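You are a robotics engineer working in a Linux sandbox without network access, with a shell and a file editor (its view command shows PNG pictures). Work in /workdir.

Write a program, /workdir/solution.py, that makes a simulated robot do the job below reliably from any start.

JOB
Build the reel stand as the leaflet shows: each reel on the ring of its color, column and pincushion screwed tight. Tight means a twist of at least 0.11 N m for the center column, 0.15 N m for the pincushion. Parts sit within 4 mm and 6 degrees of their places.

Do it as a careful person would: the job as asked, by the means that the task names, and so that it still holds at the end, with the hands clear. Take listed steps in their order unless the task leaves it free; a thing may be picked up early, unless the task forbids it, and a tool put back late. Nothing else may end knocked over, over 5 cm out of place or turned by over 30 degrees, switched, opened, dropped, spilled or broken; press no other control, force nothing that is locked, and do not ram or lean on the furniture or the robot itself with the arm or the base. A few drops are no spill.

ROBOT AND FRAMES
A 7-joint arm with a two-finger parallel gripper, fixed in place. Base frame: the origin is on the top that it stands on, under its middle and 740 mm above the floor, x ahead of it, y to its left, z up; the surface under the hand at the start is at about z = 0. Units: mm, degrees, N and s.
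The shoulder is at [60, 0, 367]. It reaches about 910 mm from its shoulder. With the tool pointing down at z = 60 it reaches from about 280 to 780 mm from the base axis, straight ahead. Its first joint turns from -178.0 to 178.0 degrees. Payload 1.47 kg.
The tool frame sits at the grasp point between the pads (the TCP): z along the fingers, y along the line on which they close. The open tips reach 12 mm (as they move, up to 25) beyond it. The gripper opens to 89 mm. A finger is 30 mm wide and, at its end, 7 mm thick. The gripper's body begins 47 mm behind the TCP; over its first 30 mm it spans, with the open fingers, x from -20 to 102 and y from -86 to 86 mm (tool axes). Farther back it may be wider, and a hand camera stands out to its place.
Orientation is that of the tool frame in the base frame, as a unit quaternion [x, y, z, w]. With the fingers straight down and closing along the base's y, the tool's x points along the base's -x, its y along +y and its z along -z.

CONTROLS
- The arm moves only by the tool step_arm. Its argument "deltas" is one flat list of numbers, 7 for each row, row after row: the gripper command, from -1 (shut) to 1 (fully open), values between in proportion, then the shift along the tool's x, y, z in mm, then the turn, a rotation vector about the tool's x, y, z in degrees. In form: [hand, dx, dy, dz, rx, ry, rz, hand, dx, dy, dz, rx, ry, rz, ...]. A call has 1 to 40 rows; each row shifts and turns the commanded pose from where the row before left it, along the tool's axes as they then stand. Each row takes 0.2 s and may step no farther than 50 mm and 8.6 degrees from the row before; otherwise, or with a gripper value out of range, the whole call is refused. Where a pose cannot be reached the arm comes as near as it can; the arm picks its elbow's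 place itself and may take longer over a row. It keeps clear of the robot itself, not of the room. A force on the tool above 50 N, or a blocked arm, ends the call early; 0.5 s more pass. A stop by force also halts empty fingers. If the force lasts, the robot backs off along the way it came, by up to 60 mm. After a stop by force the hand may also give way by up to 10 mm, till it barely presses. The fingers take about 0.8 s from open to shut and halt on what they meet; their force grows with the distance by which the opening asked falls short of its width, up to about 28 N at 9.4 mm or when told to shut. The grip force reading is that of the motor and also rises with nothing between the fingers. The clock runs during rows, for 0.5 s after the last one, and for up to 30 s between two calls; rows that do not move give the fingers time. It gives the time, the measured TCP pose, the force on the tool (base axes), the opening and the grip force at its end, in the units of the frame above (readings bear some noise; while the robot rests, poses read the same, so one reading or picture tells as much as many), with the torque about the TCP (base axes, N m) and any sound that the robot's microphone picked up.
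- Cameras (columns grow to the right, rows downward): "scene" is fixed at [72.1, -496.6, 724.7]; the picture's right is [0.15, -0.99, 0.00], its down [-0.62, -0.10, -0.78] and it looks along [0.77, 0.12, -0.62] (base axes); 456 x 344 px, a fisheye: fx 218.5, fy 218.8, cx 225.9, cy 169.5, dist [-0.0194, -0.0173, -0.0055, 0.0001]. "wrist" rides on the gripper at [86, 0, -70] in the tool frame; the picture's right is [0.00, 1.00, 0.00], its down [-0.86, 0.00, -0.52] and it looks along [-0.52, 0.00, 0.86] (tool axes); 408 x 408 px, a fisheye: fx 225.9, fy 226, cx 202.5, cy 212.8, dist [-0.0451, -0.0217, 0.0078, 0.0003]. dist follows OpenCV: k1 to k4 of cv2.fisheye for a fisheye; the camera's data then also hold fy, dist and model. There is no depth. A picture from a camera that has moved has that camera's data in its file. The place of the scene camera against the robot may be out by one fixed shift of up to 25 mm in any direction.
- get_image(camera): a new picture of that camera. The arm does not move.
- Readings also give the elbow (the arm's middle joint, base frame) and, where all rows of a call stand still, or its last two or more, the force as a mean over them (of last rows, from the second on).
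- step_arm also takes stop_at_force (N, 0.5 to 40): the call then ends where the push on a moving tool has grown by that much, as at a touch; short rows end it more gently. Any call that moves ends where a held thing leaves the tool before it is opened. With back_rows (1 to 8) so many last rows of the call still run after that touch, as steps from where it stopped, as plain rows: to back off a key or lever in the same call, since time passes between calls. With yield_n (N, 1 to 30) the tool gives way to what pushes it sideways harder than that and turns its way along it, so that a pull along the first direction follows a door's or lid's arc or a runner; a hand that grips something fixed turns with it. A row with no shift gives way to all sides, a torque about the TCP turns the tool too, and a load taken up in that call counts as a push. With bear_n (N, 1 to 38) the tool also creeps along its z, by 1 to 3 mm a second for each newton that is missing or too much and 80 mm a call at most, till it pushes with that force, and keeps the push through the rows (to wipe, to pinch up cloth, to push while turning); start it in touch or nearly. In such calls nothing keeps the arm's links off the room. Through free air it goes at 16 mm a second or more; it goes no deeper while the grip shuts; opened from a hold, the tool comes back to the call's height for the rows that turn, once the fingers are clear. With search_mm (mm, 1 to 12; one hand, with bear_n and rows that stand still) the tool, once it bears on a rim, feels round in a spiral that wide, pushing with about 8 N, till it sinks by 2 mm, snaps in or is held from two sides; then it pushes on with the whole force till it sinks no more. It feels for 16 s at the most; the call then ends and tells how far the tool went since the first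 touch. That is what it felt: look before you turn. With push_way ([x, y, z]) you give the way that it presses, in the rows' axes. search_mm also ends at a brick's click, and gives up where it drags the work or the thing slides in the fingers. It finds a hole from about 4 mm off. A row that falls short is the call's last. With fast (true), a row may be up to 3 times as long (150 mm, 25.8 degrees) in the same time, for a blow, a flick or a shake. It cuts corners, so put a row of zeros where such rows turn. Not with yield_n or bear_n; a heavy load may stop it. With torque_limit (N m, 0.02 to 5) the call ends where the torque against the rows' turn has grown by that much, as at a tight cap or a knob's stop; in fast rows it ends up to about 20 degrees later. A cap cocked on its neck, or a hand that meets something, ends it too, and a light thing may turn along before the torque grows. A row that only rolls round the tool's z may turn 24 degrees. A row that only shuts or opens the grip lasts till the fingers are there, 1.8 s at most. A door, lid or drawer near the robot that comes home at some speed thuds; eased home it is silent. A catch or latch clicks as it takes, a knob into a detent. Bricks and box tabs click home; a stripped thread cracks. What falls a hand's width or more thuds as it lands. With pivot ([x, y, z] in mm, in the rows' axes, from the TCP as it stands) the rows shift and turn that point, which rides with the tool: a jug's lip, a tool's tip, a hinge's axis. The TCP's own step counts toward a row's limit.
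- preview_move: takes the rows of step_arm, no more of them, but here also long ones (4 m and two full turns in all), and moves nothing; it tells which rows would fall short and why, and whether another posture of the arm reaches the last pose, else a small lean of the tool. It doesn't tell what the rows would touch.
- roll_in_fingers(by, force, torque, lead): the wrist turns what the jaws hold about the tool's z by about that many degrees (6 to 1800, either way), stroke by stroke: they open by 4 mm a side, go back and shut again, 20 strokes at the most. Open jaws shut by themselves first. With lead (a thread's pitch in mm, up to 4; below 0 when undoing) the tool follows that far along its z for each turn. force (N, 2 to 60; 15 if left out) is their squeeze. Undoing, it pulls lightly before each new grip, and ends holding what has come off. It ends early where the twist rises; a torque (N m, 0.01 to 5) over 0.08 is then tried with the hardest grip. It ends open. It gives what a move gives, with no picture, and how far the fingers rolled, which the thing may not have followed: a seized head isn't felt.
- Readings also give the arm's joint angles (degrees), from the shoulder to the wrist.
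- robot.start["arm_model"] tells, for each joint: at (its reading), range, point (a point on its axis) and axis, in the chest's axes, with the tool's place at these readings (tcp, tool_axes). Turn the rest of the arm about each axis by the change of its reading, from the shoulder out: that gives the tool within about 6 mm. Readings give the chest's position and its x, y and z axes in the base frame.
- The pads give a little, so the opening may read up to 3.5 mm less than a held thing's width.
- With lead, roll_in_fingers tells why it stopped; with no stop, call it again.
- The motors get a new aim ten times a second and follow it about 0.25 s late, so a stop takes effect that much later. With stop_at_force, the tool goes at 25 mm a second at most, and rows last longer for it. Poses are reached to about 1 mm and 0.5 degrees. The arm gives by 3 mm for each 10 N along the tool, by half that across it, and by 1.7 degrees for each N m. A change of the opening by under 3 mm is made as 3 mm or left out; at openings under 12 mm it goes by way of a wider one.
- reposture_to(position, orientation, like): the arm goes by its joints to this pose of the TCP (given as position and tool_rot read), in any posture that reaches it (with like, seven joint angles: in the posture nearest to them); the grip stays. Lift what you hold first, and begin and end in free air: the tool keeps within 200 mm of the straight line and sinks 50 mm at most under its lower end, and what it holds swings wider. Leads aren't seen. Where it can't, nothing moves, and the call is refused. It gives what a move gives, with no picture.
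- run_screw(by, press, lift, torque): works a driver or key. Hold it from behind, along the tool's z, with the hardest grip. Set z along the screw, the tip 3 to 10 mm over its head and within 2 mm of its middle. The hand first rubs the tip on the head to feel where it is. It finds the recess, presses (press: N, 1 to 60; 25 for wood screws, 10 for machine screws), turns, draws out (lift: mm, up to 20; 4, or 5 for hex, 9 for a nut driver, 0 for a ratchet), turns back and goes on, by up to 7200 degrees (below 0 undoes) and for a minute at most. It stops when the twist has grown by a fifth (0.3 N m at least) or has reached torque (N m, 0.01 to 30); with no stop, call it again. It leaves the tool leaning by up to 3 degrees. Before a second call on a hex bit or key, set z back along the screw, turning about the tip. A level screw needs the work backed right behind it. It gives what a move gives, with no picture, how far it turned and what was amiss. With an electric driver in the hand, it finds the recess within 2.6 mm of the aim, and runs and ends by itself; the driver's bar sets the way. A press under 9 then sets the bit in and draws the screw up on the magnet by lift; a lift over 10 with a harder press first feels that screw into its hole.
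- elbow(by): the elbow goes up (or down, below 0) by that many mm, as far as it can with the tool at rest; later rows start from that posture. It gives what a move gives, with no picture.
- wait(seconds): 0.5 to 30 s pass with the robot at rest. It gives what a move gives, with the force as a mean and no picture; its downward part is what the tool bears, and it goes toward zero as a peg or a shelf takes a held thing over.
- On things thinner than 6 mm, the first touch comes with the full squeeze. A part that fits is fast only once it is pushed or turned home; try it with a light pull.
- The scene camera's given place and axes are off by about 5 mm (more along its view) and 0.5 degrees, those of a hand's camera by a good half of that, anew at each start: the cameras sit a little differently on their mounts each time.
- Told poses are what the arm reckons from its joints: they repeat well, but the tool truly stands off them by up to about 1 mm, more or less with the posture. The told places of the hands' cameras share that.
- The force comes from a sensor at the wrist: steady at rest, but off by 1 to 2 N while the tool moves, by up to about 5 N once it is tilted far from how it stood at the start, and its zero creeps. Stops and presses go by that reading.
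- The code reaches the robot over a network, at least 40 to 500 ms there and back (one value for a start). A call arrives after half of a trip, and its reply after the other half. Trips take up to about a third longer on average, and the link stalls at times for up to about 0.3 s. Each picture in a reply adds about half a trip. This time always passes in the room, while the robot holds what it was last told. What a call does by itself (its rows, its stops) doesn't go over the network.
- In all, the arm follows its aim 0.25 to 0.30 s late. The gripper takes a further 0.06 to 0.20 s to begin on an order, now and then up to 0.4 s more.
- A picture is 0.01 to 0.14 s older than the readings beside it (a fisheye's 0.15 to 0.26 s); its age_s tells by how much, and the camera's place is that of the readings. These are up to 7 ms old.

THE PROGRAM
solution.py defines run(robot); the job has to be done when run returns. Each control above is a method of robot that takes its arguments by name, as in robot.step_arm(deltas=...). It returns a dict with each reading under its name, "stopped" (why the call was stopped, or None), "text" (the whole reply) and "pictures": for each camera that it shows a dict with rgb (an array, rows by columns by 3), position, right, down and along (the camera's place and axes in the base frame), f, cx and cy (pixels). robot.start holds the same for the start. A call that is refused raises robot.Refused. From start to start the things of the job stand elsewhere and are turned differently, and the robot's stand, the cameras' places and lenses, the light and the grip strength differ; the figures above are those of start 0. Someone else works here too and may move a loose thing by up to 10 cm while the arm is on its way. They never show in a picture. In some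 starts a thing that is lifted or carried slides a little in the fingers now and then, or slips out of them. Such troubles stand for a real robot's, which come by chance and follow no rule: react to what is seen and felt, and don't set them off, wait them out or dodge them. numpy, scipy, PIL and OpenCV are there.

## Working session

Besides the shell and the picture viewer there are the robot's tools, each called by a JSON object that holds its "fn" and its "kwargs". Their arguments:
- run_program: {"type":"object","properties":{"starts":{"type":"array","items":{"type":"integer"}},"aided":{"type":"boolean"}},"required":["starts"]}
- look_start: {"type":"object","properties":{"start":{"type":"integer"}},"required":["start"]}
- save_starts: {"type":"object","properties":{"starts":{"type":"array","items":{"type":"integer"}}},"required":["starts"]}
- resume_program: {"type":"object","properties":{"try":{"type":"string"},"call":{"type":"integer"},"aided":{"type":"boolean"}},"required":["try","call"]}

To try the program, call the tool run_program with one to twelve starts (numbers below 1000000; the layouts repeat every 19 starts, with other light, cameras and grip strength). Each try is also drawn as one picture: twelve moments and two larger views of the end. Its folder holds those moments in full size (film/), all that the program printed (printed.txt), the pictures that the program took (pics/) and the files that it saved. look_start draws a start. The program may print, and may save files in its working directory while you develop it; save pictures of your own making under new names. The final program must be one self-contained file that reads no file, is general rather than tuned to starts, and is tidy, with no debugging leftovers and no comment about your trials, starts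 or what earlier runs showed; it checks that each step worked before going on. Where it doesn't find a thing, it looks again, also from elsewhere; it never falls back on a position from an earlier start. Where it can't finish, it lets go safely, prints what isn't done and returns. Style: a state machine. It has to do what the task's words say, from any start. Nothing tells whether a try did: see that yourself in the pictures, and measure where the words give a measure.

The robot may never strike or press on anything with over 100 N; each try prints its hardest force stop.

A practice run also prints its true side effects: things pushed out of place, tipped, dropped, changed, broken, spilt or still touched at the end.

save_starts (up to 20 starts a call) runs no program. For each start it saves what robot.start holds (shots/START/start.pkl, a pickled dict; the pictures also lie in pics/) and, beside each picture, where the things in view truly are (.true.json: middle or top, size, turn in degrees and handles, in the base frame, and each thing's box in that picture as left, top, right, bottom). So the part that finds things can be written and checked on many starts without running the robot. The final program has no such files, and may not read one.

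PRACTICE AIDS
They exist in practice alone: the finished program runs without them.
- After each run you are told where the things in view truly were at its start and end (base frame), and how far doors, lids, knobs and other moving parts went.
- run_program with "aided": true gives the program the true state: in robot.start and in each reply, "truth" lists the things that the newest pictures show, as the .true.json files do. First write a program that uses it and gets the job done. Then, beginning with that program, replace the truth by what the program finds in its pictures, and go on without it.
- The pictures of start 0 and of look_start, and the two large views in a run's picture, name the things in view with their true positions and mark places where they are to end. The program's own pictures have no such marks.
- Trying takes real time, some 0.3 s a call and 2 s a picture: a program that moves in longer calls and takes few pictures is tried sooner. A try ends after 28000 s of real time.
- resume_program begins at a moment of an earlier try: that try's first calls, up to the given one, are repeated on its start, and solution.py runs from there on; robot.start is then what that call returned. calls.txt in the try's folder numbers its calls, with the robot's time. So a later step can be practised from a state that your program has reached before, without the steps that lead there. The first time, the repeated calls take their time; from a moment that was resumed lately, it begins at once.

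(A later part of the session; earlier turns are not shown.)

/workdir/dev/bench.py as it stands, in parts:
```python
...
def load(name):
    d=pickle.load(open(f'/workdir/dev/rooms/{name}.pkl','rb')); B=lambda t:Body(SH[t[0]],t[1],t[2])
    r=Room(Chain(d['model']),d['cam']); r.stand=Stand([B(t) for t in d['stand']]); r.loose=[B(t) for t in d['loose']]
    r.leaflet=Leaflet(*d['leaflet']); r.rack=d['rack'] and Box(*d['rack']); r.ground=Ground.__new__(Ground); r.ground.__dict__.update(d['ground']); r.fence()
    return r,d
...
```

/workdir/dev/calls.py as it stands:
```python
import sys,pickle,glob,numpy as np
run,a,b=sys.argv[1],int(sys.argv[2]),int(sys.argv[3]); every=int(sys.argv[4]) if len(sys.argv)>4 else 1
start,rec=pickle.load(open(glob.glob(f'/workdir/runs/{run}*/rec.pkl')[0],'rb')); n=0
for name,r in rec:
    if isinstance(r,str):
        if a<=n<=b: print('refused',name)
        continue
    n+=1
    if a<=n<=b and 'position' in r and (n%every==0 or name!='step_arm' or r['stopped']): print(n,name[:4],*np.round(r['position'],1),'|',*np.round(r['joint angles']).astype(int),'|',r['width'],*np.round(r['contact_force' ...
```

```bash
cd /workdir; python3 tmp/t91.py; for r in runs/059_*; do echo $r; grep "^##" $r/log.txt | grep -v "on purpose\|built" | cut -c4-110 | uniq -c | sed 's/^ *1 //; s/thimble:* //' | paste -sd'|'; done
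```

```text
survey 55 inside 55 top 50 true [0.   0.32 0.52 0.6  0.63] false [0.18 0.48 0.52 0.68] cls wrong 0 err [1.3 2.  2.5] cpu 1.5
seek 232 inside 106 top 89 true [0.   0.   0.42 0.62 0.7 ] false [0.46 0.6  0.68 0.83] cls wrong 0 err [1.  2.2 4.2] cpu 2.6
locate 463 inside 220 top 214 true [0.   0.55 0.61 0.65 0.7 ] false [0.33 0.44 0.48 0.66] cls wrong 0 err [1.1 1.8 3.8] cpu 2.0
runs/059_start160
DROP [ 329. -294.] after 0 failures 28 calls|not at its place|     10 DRAG|FAIL truth [([269.0, -311.0, 11.0], 180)]
runs/059_start161
DROP [ 601. -181.] after 0 failures 29 calls|SLID [ 2 -1  0] left 3|SLID [2 0 0] left 3|DROP [ 500. -266.] after 1 failures 219 calls|     10 DRAG|FAIL truth [([446.0, -285.0, 11.0], 180)]
runs/059_start162
DROP [ 433. -201.] after 0 failures 28 calls|not at its place|DROP [ 412. -219.] after 1 failures 79 calls|not at its place|it is not to be seen|FAIL truth [([1310.0, 1503.0, -731.0], 96)]
runs/059_start163
DROP [588.  59.] after 0 failures 31 calls|the arm was stopped (stopped in row 4: the held thing left the tool; the commanded pose is now the|      2 DRAG|      8 no clear way for the arm|FAIL gave up thimble
runs/059_start164
DROP [ 411. -418.] after 0 failures 29 calls|the arm was stopped (stopped in row 3: the held thing left the tool; the commanded pose is now the|      2 the fingers missed it|DRAG|the fingers missed it|the arm was stopped (stopped in row 4: the held thing left the tool; the commanded pose is now the|FAIL truth [([640.0, -160.0, 43.0], 96)]
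runs/059_start165
DROP [ 470. -223.] after 0 failures 28 calls|DROP [ 277. -258.] after 1 failures 82 calls|DRAG|the hand cannot get at it|DRAG|the hand cannot get at it|DRAG|the hand cannot get at it|DRAG|the hand cannot get at it|DRAG|the hand cannot get at it|DRAG|the hand cannot get at it|DRAG|the hand cannot get at it|DRAG|the hand cannot get at it|DRAG|the hand cannot get at it|FAIL gave up thimble
runs/059_start166
DROP [327. 426.] after 0 failures 30 calls|the arm was stopped (stopped in row 3: the held thing left the tool; the commanded pose is now the|      2 DRAG|it slipped out of the fingers|FAIL truth [([410.0, 411.0, 44.0], 96)]
runs/059_start167
DROP [424. 341.] after 0 failures 30 calls|DRAG|the arm was stopped (the held thing left the tool; the commanded pose is now the measured one)|the arm was stopped (stopped in row 3: the held thing left the tool; the commanded pose is now the|SLID [-2  0  1] left 2|      2 the fingers missed it|DRAG|FAIL truth [([-41.0, 569.0, 9.0], 96)]
runs/059_start168
DROP [351. 210.] after 0 failures 30 calls|the arm finds no way there|DROP [400. 328.] after 2 failures 166 calls|      2 the fingers met something above it|DRAG|the fingers missed it|FAIL truth [([139.0, 620.0, 43.0], 97)]
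runs/059_start169
DROP [407.  47.] after 0 failures 29 calls|not at its place|DROP [606. 233.] after 1 failures 37 calls|DROP [573.  12.] after 1 failures 39 calls|DROP [ 328. -165.] after 1 failures 40 calls|the arm was stopped (stopped in row 3: the held thing left the tool; the commanded pose is now the|DRAG|OK after 2 failures 134 calls
```

```bash
cd /workdir; sed -n 1,420p src/g_room.py | sed -n '/^class Room/,$p'
```

```text
class Room:
    """What is known to stand on the table, and which poses of the arm suit it."""

    def __init__(self, chain, scene_camera):
        self.chain, self.camera = chain, Box(scene_camera, [30, 30, 30])
        self.stand = self.leaflet = self.rack = self.ground = None
        self.loose, self.walls = [], []
        self.failed = []                    # poses of the hand that did not work out

    @property
    def screens(self):
        """The fixed things that are cut out of the pictures."""
        return [PLINTH] + [self.leaflet] * bool(self.leaflet)

    def fence(self):
        """Shuts the work place off: behind the leaflet, under the shelf over it, and far to both sides of the foot."""
        frame, foot = turn(self.leaflet.yaw * UP), self.stand.foot.place
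        self.walls = [self.camera, Box(self.leaflet.front + frame @ [400, 0, 400], [200, 900, 400], frame),
                      Box(foot + frame @ [280, 0, 700], [200, 900, 100], frame),
                      *(Box(foot + frame @ [0, side * 810, 400], [900, 200, 400], frame) for side in (-1, 1))]

    def bodies(self, skip=None):
        """The parts, on the stand or loose."""
        return [body for body in (self.stand.parts if self.stand else []) + self.loose if body is not skip]

    def things(self, skip=None):
        """All that the arm has to keep clear of."""
        return [MAST] + self.screens + self.walls + [self.rack] * bool(self.rack) + self.bodies(skip)

    def arm_clearance(self, joints):
        """How far forearm and wrist keep from the table and the things on it, and the whole arm from the mast."""
        points = self.chain.forward(joints)[0]
        flange = points[:, 7] + 190 * unit(points[:, 6] - points[:, 7])
        links = np.concatenate([np.linspace(points[:, 3], points[:, 5], 7, axis=1),
                                np.linspace(points[:, 5], flange, 3, axis=1)], 1)
        whole = np.concatenate([np.linspace(points[:, 1], points[:, 2], 6, axis=1), links], 1)
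        things = [thing for thing in self.things() if thing not in (PLINTH, MAST)]
        return np.min([clearance(links, things, 58.0), links[..., 2].min(1) - 70,
                       length((whole - MAST.middle)[..., :2]).min(1) - 72], 0)

    def hand_clearance(self, places, frames, opening, skip=None):
        """The distance of the hand from the things, and of all but its finger tips from the ground."""
        hand, pads = hand_points(opening)

        def gaps(points):
            above = (points[..., 2] - self.ground.height(points))[:, pads > 0].min(1)
            return np.minimum(clearance(points, self.things(skip), pads), above - 3)

        return over_poses(gaps, hand, places, frames)

    def postures(self, places, frames, now):
        """Joint angles for these poses and how awkward each is; without end where it is out of reach."""
        joints, reached = self.chain.inverse(places, frames)
        cost = abs(joints - now).max(1) / 200 + (joints[:, 6] / 140) ** 8 + (joints[:, 4] / 70) ** 2
        for shift in (0, -60 * frames[:, :, 2], np.maximum(190 - places[:, 2:], 0) * UP):
            raised, reaches = self.chain.inverse(places + shift, frames, joints)
            reached &= reaches & (raised[:, 3] > 28) & (raised[:, 1] < 90)
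            cost += (ramp(raised[:, 3], 166, 178) + ramp(raised[:, 3], 60, 30)) / 2 + abs(raised[:, 2]) / 60
            cost += ramp(raised[:, 3], FOLDED - 3.5, FOLDED - 0.5) + ramp(raised[:, 0], 100, 108) * (raised[:, 1] > 0)
        for place, frame in self.failed:
            alike = ramp(length(turn_between(frame, frames)), 30, 10)
            cost += alike * np.interp(length(places - place), [10, 25, 70, 80], [8, 4, 4, 0])
        return joints, np.where(reached & (self.arm_clearance(joints) > 8), cost, np.inf)

    def vantage(self, target, distance, floor, earlier, now, held=None, opening=OPEN):
        """A pose from which the camera sees the target, from another side than the earlier eyes did."""
        yaws, leans, more = combos(np.arange(0, 360, 20), (-35, -20, -8, 5, 20, 35), (0, 70)).T
        frames, (hand, pads) = tool_frame(yaws, leans), hand_points(opening, held)
        ways = frames @ SIGHT
        places = target - (distance + more)[:, None] * ways - frames @ CAMERA
        back = np.maximum(0, floor + 8 - posed(hand, places, frames)[..., 2].min(1)) / -ways[:, 2]
        places = places - back[:, None] * ways
        eyes = places + frames @ CAMERA
        joints, cost = self.postures(places, frames, now)
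        repeats = sum(5 * ramp(angle(ways, target - eye), 45, 0) for eye in earlier)
        cost += abs(leans) / 30 + (more + back) / 60 + repeats
        probes = target + np.array([[0, 0, 0], [12, 0, 0], [-12, 0, 0], [0, 12, 0], [0, -12, 0]])[:, None] + 0 * eyes
        for thing in self.things():
            if thing.gap(target) > 8:
                cost += sum(thing.hides(probe, eyes) for probe in probes) * (1.5 if thing in self.screens else 0.5)
        for k in np.argsort(cost)[:np.isfinite(cost).sum()]:
            if clearance(places[k] + hand @ frames[k].T, self.things(), pads) > 20:
                return places[k], frames[k], joints[k]
        raise Trouble("no place to look from")

    def route(self, start, goal, hand, pads, floor):
        """Postures for the arm to swing through from start to goal. The way is raised till it is clear; if that
        does not help, the arm is drawn in before it swings round."""
        direct = np.linspace(start, goal, int((abs(goal - start) / [45, 45, 45, 45, 90, 50, 150]).max()) + 2)
        drawn_in = np.tile([0.0, -27, 0, 160, 0, 47, 0], (len(direct), 1))
        drawn_in[:, [0, 6]] = np.clip(direct[:, [0, 6]] + direct[:, [2, 4]], -160, 160)
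        low, high = np.sort(self.chain.forward(direct)[0][[0, -1], 7, 2])
        for way, ceiling in ((direct, max(high, HIGH) + 60), (np.vstack([start, drawn_in, goal]), 520)):
            for height in np.arange(low, ceiling, 20):
                postures = np.vstack([start, self.chain.raised(way, height), goal])
                if self.is_clear(postures, hand, pads, floor):
                    return postures[1:][abs(np.diff(postures, axis=0)).max(1) > 0.3]
        raise Trouble("no clear way for the arm")

    def is_clear(self, postures, hand, pads, floor):
        """Whether the arm and its hand keep off all things while they swing through these postures.
        But for the first and the last leg, the hand also stays above the floor."""
        path = np.linspace(postures[:-1], postures[1:], 12, axis=1).reshape(-1, 7)
        links, _, frames = self.chain.forward(path)
        swept = posed(hand, links[:, 7], frames)
        if swept[12:-12, :, 2].min() < floor:
            return False
        for gaps in (self.arm_clearance(path), clearance(swept, self.walls, pads) + 20):
            if gaps.min() < min(gaps[0] - 4, gaps[-1] - 4, 5):
                return False
        gaps = clearance(swept, [thing for thing in self.things() if thing not in self.walls], pads)
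        first, last = np.minimum([gaps[0] - 3, gaps[-1] - 3], 14)
        return gaps[:12].min() > first and gaps[-12:].min() > last and gaps[12:-12].min() > max(min(first, last), 8)

    def grasps(self, body, step, views, now):
        """Ways to take a body, the best first."""
        flips = [body.axis] + [-body.axis] * (body.shape is ROD or body.shape in REELS.values())
        ways = []
        for axis in flips:
            frame = turn(bearing(axis) * UP) @ turn([0, angle(axis, UP), 0])
            widest = 150 if body.tilt > OVERTURNED and len(flips) == 1 else 90
            leans = sorted(range(-widest, widest + 1, 15), key=abs)
            yaws, leans, heights = combos(np.arange(0, 360, 10), leans, step.grips).T
            frames = frame @ tool_frame(yaws, leans)
            places = body.middle + np.outer(heights - body.shape.height / 2, axis)
            ways += [(p, f, lean, axis, step.grips.index(h)) for p, f, lean, h in zip(places, frames, leans, heights)
                     if f[2, 2] < -0.3 and abs(f[2, 1]) < (0.75 if abs(axis[2]) > 0.5 else 0.55)]
        places, frames, leans, axes, ranks = (np.array(column) for column in zip(*ways))
        ground = body.lowest + (7 if body.shape is PLATE else 0.7 if body.shape is ROD else 2)
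        rises = UP - frames[:, :, 1] * frames[:, 2:, 1]
        places += np.maximum(0, ground - tip_heights(places, frames, step.width + 6))[:, None] * rises / rises[:, 2:]
        line = body.place + np.outer(np.arange(0, 61.0 if body.shape is COLUMN else body.shape.height), body.axis)
        local = (line - places[:, None]) @ frames
        cover = ((abs(local[..., 0]) < 15) & (abs(local[..., 2] - tip_reach(step.width) + 18) < 18)).sum(1)
        joints, cost = self.postures(places, frames, now)
        cost += (abs(leans) / 25 + angle(frames[:, :, 2], -UP) / 45 + 0.2 * ranks + 2 * ramp(cover, 22, 4)
                 + 3 * abs(frames[:, 2, 1]))
        cost += 0.06 * length((places - body.middle)[:, :2]) * (abs(body.axis[2]) < 0.5)
        keep, found = np.flatnonzero(np.isfinite(cost) & (cover >= 4)), []
        poses = places[keep], frames[keep]
        doubt = over_poses(partial(clutter, views), hand_points(step.width + 15)[0], *poses)
        cost[keep] += (8 if body.shape is ROD else 1) * doubt
        for opening in (min(step.width + 15, OPEN), step.width + 8):
            hand, pads = hand_points(opening)
            gaps = self.hand_clearance(*poses, opening, body)
            good = (gaps > 0) & (over_poses(partial(clearance, things=[body], pads=pads / 2), hand, *poses) > 1)
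            for k, gap in zip(keep[good], gaps[good]):
                held = Body(body.shape, body.middle - body.shape.height / 2 * axes[k],
                            body.frame if body.shape.fold else tipped(axes[k]))
                total = cost[k] + 2.5 * ramp(gap, 12, 1) + (opening < step.width + 9)
                found.append(Grasp(total, leans[k], places[k], frames[k], joints[k], opening, held))
        return sorted(found, key=lambda grasp: grasp.cost)

    def way_out(self, grasp, body):
        """The shift that frees a grasped body from under an overhang, so that it can be lifted; or None."""
        hand, pads = hand_points(grasp.opening, grasp.held)
        points, rises = grasp.place + hand @ grasp.frame.T, np.outer(np.arange(10, 100, 15), UP)[:, None]
        if clearance(points + rises, [PLINTH], pads).min() > 4:
            return np.zeros(3)
        slides, ways = combos((12, 20, 30, 45), bearing(-grasp.frame[:, 2]) + np.array([-30, 0, 30])).T
        shifts = slides[:, None] * (heading(ways) + 0.3 * UP)
        gaps = [clearance(points + shift + rises, self.things(body), pads).min() for shift in shifts]
        return shifts[np.argmax(gaps)] if max(gaps) > 2 else None

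    def placings(self, held, width, goals, now, skip=None):
        """The best of the goals (bodies) for a held part: its cost, the goal, and the hand's pose and joints there."""
        frames = np.array([goal.frame @ held.frame.T for goal in goals])
        places = np.array([goal.place for goal in goals]) - frames @ held.place
        falls = np.maximum(0, -tip_heights(places, frames, width))
        places += np.outer(falls, UP)
        joints, cost = self.postures(places, frames, now)
        gaps = self.hand_clearance(places, frames, width + 9, skip)
        cost = np.where(gaps > 0, cost + 2.5 * ramp(gaps, 12, 0) + falls / 2, np.inf)
        cost += [(goal.tilt > 60) * angle(goal.axis, (SHOULDER - goal.place) * [1, 1, 0]) / 40 for goal in goals]
        sights = np.linspace(places + frames @ CAMERA, places + frames @ held.place, 30, axis=1)[:, 10:27]
        screens = [body for body in self.bodies(skip) if body.gap(goals[0].middle) > 6 and body.shape is not FOOT]
        cost += sum(1.2 * ramp(clearance(sights + rise * UP, screens), 12, 0) for rise in (0, 30))
        k = cost.argmin()
        return cost[k], goals[k].moved(falls[k] * UP), places[k], frames[k], joints[k]

    def home(self, step):
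        """The part of a step at its final place on the stand."""
        return Body(step.shape, step.spot + step.home * UP).carried(self.stand.foot.place, self.stand.foot.frame)

    def seats(self, step):
        """The part of a step where it is let go on the stand, turned in all the ways that fit."""
        spins = range(0, 360, 120 if step.shape.fold else 10)
        return [self.home(step).moved((step.rest - step.home) * UP, spin * UP) for spin in spins]

    def berths(self, body, near, skip=None):
        """A body, tilted as it is, on the best free spots of the table between the arm's base and the wall."""
        spots, found, inward = self.ground.spots, [], heading(self.leaflet.yaw)
        room = np.min([thing.gap(spots + 25 * UP) for thing in self.things(skip)], 0)
        cost = length(spots - near) / 400 + 3 * ramp(room, 110, 30)
        cost += 1.5 * ramp((spots - self.leaflet.front) @ inward, -60, 20)
        cost += abs(length(spots - SHOULDER * [1, 1, 0]) - (560 if body.tilt > 60 else 440)) / 80
        cost += 20 * ramp((spots - SHOULDER) @ inward, -20, -40)
        for _ in range(4):
            spot = spots[cost.argmin()]
            cost += 3 * (length(spots - spot) < 70)
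            found += [body.moved((spot - body.middle) * [1, 1, 0] - body.lowest * UP, spin * UP)
                      for spin in np.arange(0, 360, 20) + bearing(SHOULDER - spot) - bearing(body.axis)]
        return found

    def goals(self, purpose, step, held, place, frame, skip=None):
        """Where a held part may go: on the stand, upright on the table, or elsewhere on the table as it lies."""
        if purpose == FIT:
            return self.seats(step)
        part = Body(held.shape, place) if purpose == STAND_UP else held.carried(place, frame)
        if part.tilt > OVERTURNED:
            leaned = [held.carried(place, tool_frame(0, lean)) for lean in range(-70, 71, 2)]
            part = min(leaned, key=lambda body: abs(body.tilt - 86))
        return self.berths(part, place, skip)

    def plan(self, body, step, views, now):
        """The best grasp of a body, what it is taken for, and the shift that frees it; or None."""
        upright = Body(step.shape, step.grips[0] * UP, turn([180, 0, 0]))
        again = 1.5 + 3 * step.pickups + min(self.placings(upright, step.width, self.seats(step), now, body)[0], 5)
        purposes = [(FIT, 0, step.lean), (STAND_UP, again, 50 if body.shape is not ROD else -1),
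                    (SHIFT, again + 2 + 4 * step.pickups, 180)]
        options = [(grasp.cost + extra, purpose, grasp) for grasp in self.grasps(body, step, views, now)
                   for purpose, extra, lean in purposes if abs(grasp.lean) <= lean]
        best, tried = (np.inf,), set()
        for cost, purpose, grasp in sorted(options, key=lambda option: option[0]):
            kind = (purpose, grasp.lean, round(grasp.held.place[2] / 3))
            if cost < best[0] and kind not in tried and (shift := self.way_out(grasp, body)) is not None:
                tried.add(kind)
                goals = self.goals(purpose, step, grasp.held, grasp.place, grasp.frame, body)
                cost += self.placings(grasp.held, step.width, goals, now, body)[0]
                best = min(best, (cost, grasp, purpose, shift), key=lambda plan: plan[0])
        return best[1:] if best[0] < np.inf else None

    def presses(self, body, now):
        """Poses of the shut hand with its tips on top of a body, their joints, and how awkward each is."""
        lying, crests = body.tilt > 60, []
        for along in (0, -0.3, 0.3) if lying else (0,):
            plumb = body.middle + along * body.shape.height * body.axis + np.outer(np.arange(0, body.reach, 0.5), UP)
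            crests.append(plumb[body.gap(plumb) < 0.5][-1])
        which, yaws, leans, sides = combos(range(len(crests)), np.arange(0, 360, 20),
                                           (0, -20, 20, -40, 40, -60, 60), (0, -4, 4)).T
        frames, touch = tool_frame(yaws, leans), np.c_[-15 * np.sign(leans), sides, tip_reach(0) + 0 * sides]
        places = np.array(crests)[which.astype(int)] - (frames @ touch[..., None])[..., 0]
        joints, cost = self.postures(places, frames, now)
        gaps = self.hand_clearance(places, frames, 0, body)
        cost += abs(leans) / 15 + abs(sides) / 4 + (which > 0) + 2 * ramp(gaps, 8, 0)
        keep = (gaps > 0) & np.isfinite(cost)
        return places[keep], frames[keep], joints[keep], cost[keep]

    def tug(self, body, now):
        """The press and the shift that best drag a body into the open.
        A body that lies rolls by half of a sideways shift."""
        places, frames, joints, cost = self.presses(body, now)
        spans, ways = combos((26, 40, 60), np.arange(0, 360, 20) + bearing(body.axis)).T
        shifts = spans[:, None] * heading(ways)
        rolls = (shifts - np.outer(shifts @ body.axis, body.axis)) * (body.tilt > 60)
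        rims = body.place + body.shape.rims[::7, 0] @ body.frame.T + (shifts - rolls / 2)[:, None]
        room = np.min([thing.gap(rims) for thing in self.things(body)], 0).clip(max=30)
        room += 50 * ramp(length((rims - SHOULDER)[..., :2]), 100, 240)
        room -= self.ground.height(rims) * 4 / body.shape.radius
        cost = cost[:, None] + abs(frames[:, :, 1] @ rolls.T) / 10 + spans / 30 - (room.mean(1) + room.min(1)) / 3
        cost += 100 * (length(rolls) > 27)
        for k, j in zip(*np.unravel_index(cost.argsort(axis=None)[:300], cost.shape)):
            way = places[k] + np.outer((0.3, 0.6, 1), shifts[j])
            if self.hand_clearance(way, frames[[k] * 3], 0, body).min() > 0:
                return places[k], frames[k], joints[k], shifts[j]
        raise Trouble("the hand cannot get at it")
```

```bash
cd /workdir; for r in 163 164 166; do echo == $r; sed -n '/## DROP/,$p' runs/059_start$r/log.txt | grep -v "stand \[\|refit_loose" | head -42 | cut -c1-200; done
```

```text
== 163
## DROP thimble [588.  59.] after 0 failures 31 calls
## thimble: dropped on purpose
[87 143s] recover thimble
[88 144s] begin_step thimble
[88 144s] locate thimble
[88 144s] seek thimble
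   find thimble [(0.76, [559, 73, 8], 97), (0.45, [512, 116, 10], 97), (0.39, [528, 111, 17], 97)]
[100 160s] locate thimble
   find thimble [(0.86, [559, 72, 9], 97), (0.33, [521, 107, 11], 0), (0.11, [473, 24, 37], 0)]
[109 180s] pick thimble
  part [558.9  72.5   9. ] T[-0.1 -0.5 -0. ] tilt 97/96
   match pick thimble 0.86
   stop step_arm stopped in row 4: the held thing left the tool; the commanded pose is  [547.8  71.   64.3] [-0.5  0.4  0. ] [-0.06, -0.08, -0.02] 0.00
## thimble: the arm was stopped (stopped in row 4: the held thing left the tool; the commanded pose is now the measured one)
[121 202s] recover thimble
  letgo  [ -4.  31.  11. 131.  12.  10.   5.]
[125 207s] begin_step thimble
[125 207s] locate thimble
[125 207s] seek thimble
   find thimble [(0.78, [563, 83, 8], 97), (0.34, [523, 106, 11], 0), (0.21, [322, 27, 37], 0)]
[138 224s] locate thimble
   find thimble [(0.82, [563, 83, 9], 97), (0.29, [521, 105, 11], 0), (0.22, [547, 105, 37], 0)]
[147 238s] pick thimble
  part [562.7  82.9   9. ] T[ 0.7  0.9 -0. ] tilt 97/96
## DRAG
[147 238s] drag thimble
   stop step_arm stopped in row 17: the force on the tool changed by as much as was ask [563.3  82.7  44. ] [-0.5  0.1  1. ] [-0.03, -0.09, 0.01] 0.00
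[156 264s] locate thimble
   find thimble [(0.72, [570, 95, 8], 97), (0.31, [523, 106, 11], 0), (0.2, [680, 194, 37], 0)]
[169 281s] pick thimble
  part [570.1  94.9   8.5] T[ 1.1  0.9 -0.5] tilt 97/96
## DRAG
[169 281s] drag thimble
   stop step_arm stopped in row 19: the force on the tool changed by as much as was ask [570.6  95.   43. ] [-0.7  0.4  0.6] [-0.04, -0.09, 0.01] 0.00
[178 304s] locate thimble
   find thimble [(0.82, [579, 88, 8], 97), (0.28, [524, 102, 19], 0), (0.11, [691, 189, 37], 0)]
[190 319s] pick thimble
  part [578.7  88.2   8.5] T[ 0.7  0.2 -0.5] tilt 97/96
## thimble: no clear way for the arm
[192 324s] recover thimble
  letgo  [ 16.  25.  -0. 121. -14.  33. -92.]
[196 331s] begin_step thimble
== 164
## DROP thimble [ 411. -418.] after 0 failures 29 calls
## thimble: dropped on purpose
[80 126s] recover thimble
[81 127s] begin_step thimble
[81 127s] locate thimble
[81 127s] seek thimble
   find thimble [(0.59, [399, -282, 11], 97), (0.46, [420, -231, 38], 97), (0.45, [127, -324, 38], 180)]
[93 143s] locate thimble
   find thimble [(0.74, [397, -281, 9], 97), (0.04, [524, -420, 19], 0)]
[102 160s] pick thimble
  part [ 397.2 -280.9    9. ] T[-0.8  0.1 -0. ] tilt 97/98
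   match pick thimble 0.82
   stop step_arm stopped in row 3: the held thing left the tool; the commanded pose is  [ 403.3 -291.    55.9] [ 0.4 -0.4  0. ] [0.04, 0.06, -0.01] 0.00
## thimble: the arm was stopped (stopped in row 3: the held thing left the tool; the commanded pose is now the measured one)
[115 186s] recover thimble
  letgo  [-46.  32.   2. 124.  15.  34. 162.]
[119 191s] begin_step thimble
[119 191s] locate thimble
[119 191s] seek thimble
   find thimble [(0.72, [398, -278, 9], 97), (0.29, [243, -479, 17], 97), (0.22, [316, -402, 19], 0)]
[131 207s] locate thimble
   find thimble [(0.73, [399, -278, 10], 97), (0.3, [301, -402, 11], 0), (0.21, [327, -374, 37], 0)]
[140 226s] pick thimble
  part [ 398.6 -278.    10.5] T[0.6 1.  1.5] tilt 97/96
   match pick thimble 0.61
   stop step_arm stopped in row 12: the force on the tool changed by as much as was ask [ 413.  -290.6   34.4] [-0.7 -0.2  0.9] [0.04, -0.03, -0.02] 33.10
## thimble: the fingers missed it
[154 251s] recover thimble
  letgo  [-39.  34.   0. 123.  -0.  30.   0.]
[158 256s] begin_step thimble
[158 256s] locate thimble
   find thimble [(0.71, [400, -273, 10], 97), (0.28, [301, -402, 11], 0), (0.27, [440, -213, 11], 0)]
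[171 272s] pick thimble
  part [ 400.1 -272.9   10. ] T[0.1 0.1 1. ] tilt 97/96
   match pick thimble 0.72
   stop step_arm stopped in row 12: the force on the tool changed by as much as was ask [ 411.9 -277.4   37.7] [-0.7 -0.2  1.3] [0.03, -0.02, -0.04] 32.40
## thimble: the fingers missed it
[186 301s] recover thimble
  letgo  [ -34.   34.   -2.  123.  -13.   32. -157.]
[190 306s] begin_step thimble
[190 306s] locate thimble
   find thimble [(0.73, [396, -276, 9], 97), (0.27, [438, -214, 11], 0), (0.22, [264, -254, 37], 0)]
== 166
## DROP thimble [327. 426.] after 0 failures 30 calls
## thimble: dropped on purpose
[86 137s] recover thimble
[87 138s] begin_step thimble
[87 138s] locate thimble
[87 138s] seek thimble
   find thimble [(0.81, [338, 417, 9], 97), (-0.02, [193, 617, 37], 0), (-0.07, [479, 219, 11], 0)]
[99 154s] locate thimble
   find thimble [(0.81, [338, 417, 9], 97), (0.29, [298, 392, 19], 0), (0.01, [282, 301, 37], 0)]
[108 169s] pick thimble
  part [337.5 416.8   9. ] T[-0.5  0.8 -0. ] tilt 97/98
   match pick thimble 0.88
   stop step_arm stopped in row 3: the held thing left the tool; the commanded pose is  [327.8 410.9  53.5] [ 0.2  0.  -0.2] [-0.01, 0.03, 0.0] 0.00
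## thimble: the arm was stopped (stopped in row 3: the held thing left the tool; the commanded pose is now the measured one)
[120 192s] recover thimble
  letgo  [ 56.  32.   1. 133.   4.   3.  48.]
[124 197s] begin_step thimble
[124 197s] locate thimble
[124 197s] seek thimble
   find thimble [(0.73, [327, 452, 8], 97), (0.27, [207, 210, 37], 0), (0.14, [609, 580, 11], 0)]
[136 212s] locate thimble
   find thimble [(0.76, [328, 453, 8], 97), (0.37, [290, 528, 11], 0), (0.27, [200, 465, 19], 0)]
[145 231s] pick thimble
  part [327.6 452.5   8. ] T[ 0.6  0.5 -1. ] tilt 97/96
## DRAG
[145 231s] drag thimble
   stop step_arm stopped in row 17: the force on the tool changed by as much as was ask [327.2 452.5  43.7] [0.4 0.4 0.7] [-0.04, 0.01, 0.0] 0.00
[154 255s] locate thimble
   find thimble [(0.83, [337, 451, 9], 97), (0.18, [282, 326, 19], 0), (0.16, [268, 395, 37], 0)]
[166 270s] pick thimble
  part [337.  450.7   9.5] T[-0.   0.7  0.5] tilt 97/98
## DRAG
[166 270s] drag thimble
   stop step_arm stopped in row 18: the force on the tool changed by as much as was ask [336.8 451.1  44.3] [-0.2  0.4  1.5] [-0.01, -0.02, 0.0] 0.00
[175 296s] locate thimble
   find thimble [(0.81, [341, 455, 9], 97), (0.22, [293, 395, 11], 0), (0.17, [272, 329, 19], 0)]
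[188 314s] pick thimble
  part [341.1 454.5   9. ] T[ 0.1  0.5 -0. ] tilt 97/96
   match pick thimble 0.89
  held [ 6.3  0.  26.9] 89.70 w 15.60 purpose 2 [ 48.  33.   9. 125.   7.  12.  16.]
[200 336s] set_down thimble
   stop step_arm stopped in row 1: the held thing left the tool; the commanded pose is  [333.7 445.   67.3] [ 0.4  0.2 -0.3] [-0.02, 0.06, 0.0] 0.00
```

```bash
cd /workdir; cat src/a_head.py | sed -n 1,110p; sed -n 1,/^class\ Room/p src/g_room.py | head -5; grep -n "def tip_heights" -A14 src/g_room.py;  grep -n "def between_pads" -A12 src/g_room.py; python3 dev/calls.py runs/059_start166 190 202
```

```text
"""Builds the reel stand with a 7-joint arm and its wrist camera.

The program is a state machine (class Job). Each round it looks at the stand, takes the first
step of the leaflet that is not done, finds and fetches that part, fits it, and checks the result.
Parts are found by fitting their outlines to pictures from several sides.
Units are mm, degrees, N and N m; the table top is z = 0.
"""
from contextlib import suppress
from functools import partial

import cv2
import numpy as np
from scipy.optimize import least_squares
from scipy.spatial.transform import Rotation

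UP = np.array([0.0, 0.0, 1.0])
CAMERA = np.array([86.0, 0.0, -70.0])       # wrist camera in the tool frame
CAMERA_FRAME = np.array([[0, 1, 0], [-0.857, 0, -0.515], [-0.515, 0, 0.857]]).T
SIGHT = np.array([-0.47, 0.0, 0.883])       # its clearest line of sight, tool frame
SHOULDER = np.array([60.0, 0.0, 367.0])
FOLDED = 176.0                              # the elbow is not bent further than this
OPEN = 88.8                                 # widest opening of the fingers
CRUISE = 105.0                              # hand and load travel above this height
HIGH = 285.0                                # above all that stands on the table


class Trouble(Exception):
    """A step did not work out and may be tried again."""


# ---------------------------------------------------------------- geometry

def length(v):
    return np.linalg.norm(v, axis=-1)


def unit(v):
    v = np.asarray(v, float)
    return v / (length(v)[..., None] + 1e-12)


def heading(degrees):
    a = np.radians(degrees)
    return np.stack([np.cos(a), np.sin(a), 0 * a], -1)


def bearing(v):
    return np.degrees(np.arctan2(v[..., 1], v[..., 0]))


def angle(a, b):
    return np.degrees(np.arccos(np.clip((unit(a) * unit(b)).sum(-1), -1, 1)))


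def turn(vector):
    """Rotation matrix of a rotation vector in degrees."""
    return Rotation.from_rotvec(vector, degrees=True).as_matrix()


def turn_between(a, b):
    """Rotation vector, in the axes of a, that takes frame a to frame b."""
    return Rotation.from_matrix(np.swapaxes(a, -1, -2) @ b).as_rotvec(degrees=True)


def tipped(axis):
    """The least rotation that takes the vertical to this axis."""
    return turn(unit(np.cross(UP, axis) + [1e-9, 0, 0]) * angle(UP, axis)[..., None])


def tool_frame(yaw, lean):
    """Fingers down with the camera toward yaw, then leaned so that the camera rises."""
    return turn(np.multiply.outer(yaw, UP)) @ np.diag([1.0, -1, -1]) @ turn(np.multiply.outer(lean, [0, 1.0, 0]))


def combos(*axes):
    """All combinations of the given values, one per row."""
    return np.stack(np.meshgrid(*axes, indexing="ij"), -1).reshape(-1, len(axes)).astype(float)


def tip_reach(opening):
    """How far the finger tips reach beyond the TCP."""
    return np.sqrt(55.0 ** 2 - (35.5 - (OPEN - opening) / 2) ** 2) - 30.0


def hand_blocks(opening):
    """The hand as boxes in the tool frame: low and high corner of each, the fingers first."""
    half, tip = opening / 2, tip_reach(opening)
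    blocks = []
    for side in (-1, 1):
        for x, inner, outer, back, front in ((15, half, half + 7, tip - 14, tip),
                                             (15, half, half + 12, tip - 39, tip - 14),
                                             (14, half + 1, half + 27, tip - 60, tip - 39),
                                             (19, 20, max(half + 42, 62), -90, tip - 60)):
            blocks.append(((-x, min(side * inner, side * outer), back), (x, max(side * inner, side * outer), front)))
    return np.array(blocks + [((-20, -50, -77), (20, 50, -47)), ((-38, -54, -190), (38, 54, -72)),
                              ((66, -20, -100), (104, 20, -58)), ((38, -9, -180), (96, 9, -100)),
                              ((-76, -24, -140), (-38, 24, -85))], float)


def block_points(block, spacing):
    """Points on the faces of a box."""
    points = combos(*(np.linspace(a, b, int((b - a) / spacing) + 2) for a, b in block.T))
    return points[((points == block[0]) | (points == block[1])).any(1)]


# ---------------------------------------------------------------- keeping clear

class Box:
    """A block, given by its middle, half of its sides, and its axes."""

134:def tip_heights(places, frames, opening):
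135-    """The height of the lowest corner of the finger tips, for each pose of the hand."""
136-    tips = np.vstack([block_points(block, 30) for block in hand_blocks(opening)[[0, 4]]])
137-    return posed(tips, places, frames)[..., 2].min(1)
138-
139-
140-FIT, STAND_UP, SHIFT = range(3)             # what a part is picked up for
141-OVERTURNED = 110                            # a part tilted more than this is laid on its side first
142-
143-
144-class Grasp:
145-    """A pose of the hand at a body. Lean is the angle between the two, held the body in the tool frame."""
146-
147-    def __init__(self, cost, lean, place, frame, joints, opening, body):
148-        self.cost, self.lean, self.place, self.frame = cost, lean, place, frame
110:def between_pads(held):
111-    """A body (tool frame) as the closing fingers leave it: centred between the pads and flat against them."""
112-    flat = held.axis * [1, 0, 1]
113-    return held.moved(-held.middle * [0, 1, 0], unit(np.cross(held.axis, flat)) * angle(held.axis, flat))
114-
115-
116-def posed(points, places, frames):
117-    """Points of the tool frame in the base frame, for each pose of the hand."""
118-    return places[:, None] + points @ frames.swapaxes(1, 2)
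119-
120-
121-def over_poses(measure, points, places, frames):
122-    """A measure of such points for each of many poses, taken in batches that need little memory."""Traceback (most recent call last):
  File "/workdir/dev/calls.py", line 3, in <module>
    start,rec=pickle.load(open(glob.glob(f'/workdir/runs/{run}*/rec.pkl')[0],'rb')); n=0
                               ~~~~~~~~~~~~~~~~~~~~~~~~~~~~~~~~~~~~~~~~~~^^^
IndexError: list index out of range
```

```bash
cd /workdir; python3 dev/calls.py 059_start166 186 201; python3 dev/calls.py 059_start163 110 121; cat > tmp/t97.py <<'EOF'
import pickle,glob,cv2,numpy as np,sys
ims=[]
for run,a,b in (('059_start166',189,201),('059_start163',109,121),('059_start164',102,115),('059_start166',108,120)):
    start,rec=pickle.load(open(f'/workdir/runs/{run}/rec.pkl','rb')); n=0; row=[]
    for name,r in rec:
        if isinstance(r,str): continue
        n+=1
        if a<n<=b and r.get('pictures') and 'wrist' in r['pictures']:
            im=cv2.imdecode(r['pictures']['wrist']['rgb'],1)[170:330,122:282,::-1]; im=cv2.resize(im,None,fx=2,fy=2,interpolation=cv2.INTER_CUBIC); cv2.putText(im,f'{run[-3:]} {n}',(2,14),0,0.5,(0,0,255),1); row.append(im)
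    ims.append(np.hstack((row+[np.zeros((320,320,3),np.uint8)]*4)[:2]))
cv2.imwrite('/workdir/tmp/m.png',np.vstack([np.hstack(ims[:2]),np.hstack(ims[2:])]))
EOF
python3 tmp/t97.py
```

```text
186 repo 352.2 422.6 127.3 | 49 25 4 122 11 31 104 | 88.8 0 1 0 
187 step 352.4 422.6 126.8 | 49 25 4 122 11 31 103 | 88.8 0 0 0 
189 step 352.4 422.5 126.8 | 49 25 4 122 11 31 103 | 32.4 0 0 0 
190 step 352.4 422.6 126.8 | 49 25 4 122 11 31 103 | 32.4 0 0 0 
191 repo 351.9 421.9 145.8 | 49 22 4 122 11 33 104 | 32.4 0 0 0 
192 repo 334.1 435.6 145.4 | 47 20 10 128 8 22 15 | 32.4 0 0 0 
193 repo 333.8 435.8 125.6 | 47 23 10 128 8 19 15 | 32.4 0 0 0 
194 step 333.9 435.3 75.7 | 47 31 10 127 7 12 15 | 32.4 0 0 0 
195 step 333.4 435.6 75.6 | 47 31 10 127 7 12 15 | 32.4 0 0 0 
197 step 334.0 444.6 32.5 | 49 39 9 123 7 8 15 | 32.4 0 0 0 
198 step 334.6 445.5 34.6 | 48 39 9 123 7 8 15 | 16.3 0 0 3 
199 step 334.7 445.5 34.6 | 48 39 9 123 7 8 15 | 16.3 0 0 3 
200 step 333.5 444.8 67.5 | 48 33 9 125 7 12 16 | 15.6 0 0 0 
201 step 333.7 445.0 67.3 | 48 33 9 125 7 12 16 | 0.0 0 0 0 in row 1: the held thing left the tool; th
110 step 534.2 93.9 127.5 | 12 20 0 130 -15 26 -114 | 32.8 0 0 0 
111 step 534.2 93.9 127.5 | 12 20 0 130 -15 26 -114 | 32.8 0 0 0 
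112 repo 535.0 93.5 145.7 | 13 17 0 130 -15 29 -114 | 32.8 0 0 0 
113 repo 540.6 64.1 146.0 | -5 16 11 134 12 21 6 | 32.8 0 0 0 
114 repo 540.2 63.9 125.6 | -4 19 11 134 12 18 6 | 32.8 0 0 0 
115 step 540.9 64.8 75.9 | -5 28 12 133 12 10 5 | 32.8 0 0 0 
116 step 540.8 64.7 76.1 | -5 28 12 133 12 10 5 | 32.8 -1 0 0 
118 step 547.4 71.0 32.3 | -4 36 11 129 12 5 4 | 32.8 0 0 0 
119 step 548.6 70.9 35.5 | -4 36 11 129 12 6 5 | 16.0 -2 -1 6 
120 step 548.8 70.9 35.5 | -4 36 11 129 12 6 5 | 16.0 -2 0 6 
121 step 547.8 71.0 64.3 | -4 31 11 131 12 10 5 | 0.0 0 0 0 in row 4: the held thing left the tool; th
```

View /workdir/tmp/m.png

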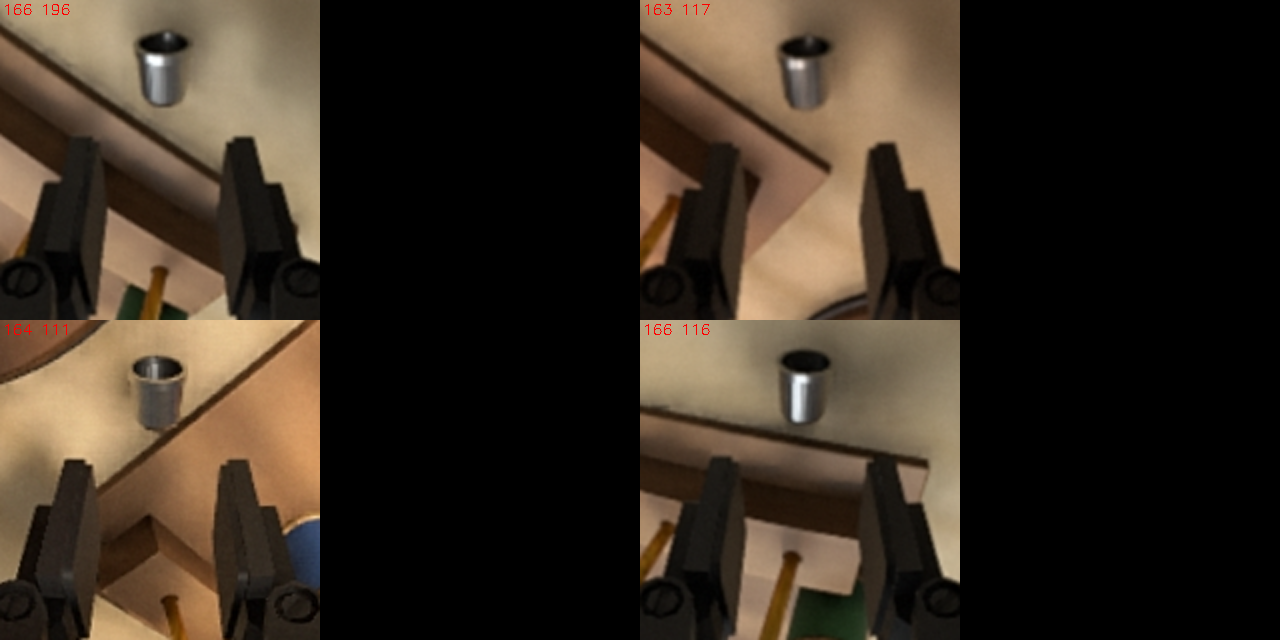

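```bash
cd /workdir; cat dev/roomdump.py dev/replay.py; sed -n '/^class Ground/,/^def between_pads/p' src/g_room.py; sed -n '/^def hand_points/,/^class Ground/p' src/g_room.py | head -60; ls tmp/*.pkl | head -30
```

```text
"""roomdump.py RUN [call]: replays a run with its own source and dumps the room as plain data."""
import sys,os,glob,pickle; os.environ['REPLAY']='1'
RUN=sys.argv[1]; STOP=int(sys.argv[2]) if len(sys.argv)>2 else None
exec(open(f'/workdir/runs/{RUN}/solution.py').read())
exec('class Stop'+open('/workdir/dev/replay.py').read().split('class Stop')[1])
if STOP is None: STOP=int([l for l in open(f'/workdir/runs/{RUN}/log.txt') if 'begin_step' in l][0][1:].split()[0])
job=replay(RUN+'/../'+RUN,STOP); r=job.room; B=lambda b:(b.shape.name,b.place,b.frame)
d=dict(leaflet=(r.leaflet.front,r.leaflet.yaw),stand=[B(b) for b in r.stand.parts],loose=[B(b) for b in r.loose],rack=r.rack and (r.rack.middle,r.rack.half,r.rack.frame),
  ground=dict(r.ground.__dict__),model=job.robot.start['arm_model'],cam=job.robot.start['pictures']['scene']['position'],joints=job.arm.joints,mount=job.mount,hue=getattr(job,'hue',np.array([.135,-.24])),left=len(job.steps))
os.makedirs('/workdir/dev/rooms',exist_ok=True); pickle.dump(d,open(f'/workdir/dev/rooms/{RUN}'+(f'_{sys.argv[2]}' if len(sys.argv)>2 else '')+'.pkl','wb')); _print(RUN,len(r.loose))
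"""replay(run) runs the current source on the recorded replies; stop=call number raises Stop and returns the job."""
import sys,os,glob,pickle; os.environ['REPLAY']='1'
sys.path.insert(0,'/workdir/dev'); from mont import mont
exec(''.join(open(f).read() for f in sorted(glob.glob('/workdir/src/*.py'))+['/workdir/dev/hook.py']))
exec(open('/workdir/dev/data.py').read().split("def draw")[1].split("NAMES")[0].join(["def draw",""]))
View.__init__.__defaults__=(np.array([.135,-.24]),)
class Stop(BaseException): pass
class Fake:
    class Refused(Exception): pass
    def __init__(s,run,stop=10**9):
        s.start,s.rec=pickle.load(open(glob.glob(f'/workdir/runs/{run}*/rec.pkl')[0],'rb')); s.k=0; s.n=0; s.stop=stop
    def __getattr__(s,name):
        def call(**k):
            if s.n>=s.stop or s.k>=len(s.rec) or s.rec[s.k][0]!=name: raise Stop(f'{s.n} {name}')
            r=s.rec[s.k][1]; s.k+=1
            if isinstance(r,str): raise s.Refused(r)
            s.n+=1
            if r.get('pictures'): r=dict(r,pictures={c:dict(p,rgb=cv2.imdecode(p['rgb'],1)) for c,p in r['pictures'].items()})
            return r
        return call
def replay(run,stop=10**9):
    job=Dev(Spy(Fake(run,stop)))
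    try: job.run()
    except Stop as e: _print('stopped at',e)
    return job
def pictures(run):
    """call number -> (picture, width, place, frame, truth)"""
    f=Fake(run); out={}; n=0; last=f.start
    for name,r in f.rec:
        if isinstance(r,str): continue
        n+=1
        if 'width' in r: last=r
        if r.get('pictures'):
            p=r['pictures']['wrist']; out[n]=(dict(p,rgb=cv2.imdecode(p['rgb'],1)),last['width'],np.array(last['position']),Rotation.from_quat(last['tool_rot']).as_matrix(),r.get('truth'))
    return out
def mount_of(run):
    return np.array(eval([l for l in open(glob.glob(f'/workdir/runs/{run}*/log.txt')[0]) if l.startswith('  mount')][-1].split('mount')[1].split(']')[0]+']'))
class Ground:
    """Where the table is bare, as the views around a centre show it."""

    def __init__(self, views, centre):
        plan = floor_plan(centre, 600, 10)
        self.corner = plan[0, 0]
        self.bare = (blur(agreement(views, TABLE, plan), 0.7) > 0.55).astype(np.float32)
        self.spots = plan[::2, ::2][cv2.erode(self.bare, np.ones((9, 9)), borderValue=0)[::2, ::2] > 0]

    def height(self, points):
        """The height that the ground may have under these points."""
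        return 12 * (1 - sample(self.bare, (points - self.corner)[..., 1::-1] / 10))


def clearance(points, things, pads=0.0):
    """For each set of padded points, its least distance from the things, up to 30."""
    gaps = np.full(points.shape[:-1], 200.0)
    for thing in things:
        near = ((points - thing.middle) ** 2).sum(-1) < (thing.reach + 60) ** 2
        gaps[near] = np.minimum(gaps[near], thing.gap(points[near]))
    return np.minimum((gaps - pads).min(-1), 30)


def hand_points(opening, held=None):
    """Points on the hand and on what it holds, in the tool frame, and a padding for each."""
    parts = [block_points(block, 6 if k in (0, 1, 4, 5) else 15) for k, block in enumerate(hand_blocks(opening))]
    pads = [np.full(len(part), 0.0 if k in (0, 1, 4, 5) else 5.0) for k, part in enumerate(parts)]
    if held:
        parts.append(held.place + held.shape.rims[:, 0] @ held.frame.T)
        pads.append(np.zeros(len(parts[-1])))
    return np.vstack(parts), np.hstack(pads)


def between_pads(held):
def hand_points(opening, held=None):
    """Points on the hand and on what it holds, in the tool frame, and a padding for each."""
    parts = [block_points(block, 6 if k in (0, 1, 4, 5) else 15) for k, block in enumerate(hand_blocks(opening))]
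    pads = [np.full(len(part), 0.0 if k in (0, 1, 4, 5) else 5.0) for k, part in enumerate(parts)]
    if held:
        parts.append(held.place + held.shape.rims[:, 0] @ held.frame.T)
        pads.append(np.zeros(len(parts[-1])))
    return np.vstack(parts), np.hstack(pads)


def between_pads(held):
    """A body (tool frame) as the closing fingers leave it: centred between the pads and flat against them."""
    flat = held.axis * [1, 0, 1]
    return held.moved(-held.middle * [0, 1, 0], unit(np.cross(held.axis, flat)) * angle(held.axis, flat))


def posed(points, places, frames):
    """Points of the tool frame in the base frame, for each pose of the hand."""
    return places[:, None] + points @ frames.swapaxes(1, 2)


def over_poses(measure, points, places, frames):
    """A measure of such points for each of many poses, taken in batches that need little memory."""
    batches = np.array_split(np.arange(len(places)), len(places) // 100 + 1)
    return np.hstack([measure(posed(points, places[batch], frames[batch])) for batch in batches])


def clutter(views, points):
    """For each set of points, how much the views doubt that the table is bare under the lowest ones."""
    low, doubt = points[..., 2] < 8, np.zeros(points.shape[:-1])
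    doubt[low] = ramp(agreement(views, TABLE, points[low] * [1, 1, 0] + 4 * UP), 0.5, 0.2)
    return doubt.max(-1)


def tip_heights(places, frames, opening):
    """The height of the lowest corner of the finger tips, for each pose of the hand."""
    tips = np.vstack([block_points(block, 30) for block in hand_blocks(opening)[[0, 4]]])
    return posed(tips, places, frames)[..., 2].min(1)


FIT, STAND_UP, SHIFT = range(3)             # what a part is picked up for
OVERTURNED = 110                            # a part tilted more than this is laid on its side first


class Grasp:
    """A pose of the hand at a body. Lean is the angle between the two, held the body in the tool frame."""

    def __init__(self, cost, lean, place, frame, joints, opening, body):
        self.cost, self.lean, self.place, self.frame = cost, lean, place, frame
        self.joints, self.opening, self.held = joints, opening, body.within(place, frame)


class Room:
    """What is known to stand on the table, and which poses of the arm suit it."""

    def __init__(self, chain, scene_camera):
        self.chain, self.camera = chain, Box(scene_camera, [30, 30, 30])
        self.stand = self.leaflet = self.rack = self.ground = None
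        self.loose, self.walls = [], []
        self.failed = []                    # poses of the hand that did not work out
tmp/a.pkl
tmp/b.pkl
tmp/h1.pkl
tmp/h2.pkl
tmp/inhand.pkl
tmp/r88.pkl
tmp/r90_0.pkl
tmp/r90_1.pkl
tmp/r96_0.pkl
tmp/r96_1.pkl
tmp/rods.pkl
tmp/route.pkl
tmp/t.pkl
tmp/thimble.pkl
tmp/wb.pkl
tmp/wb2.pkl
```

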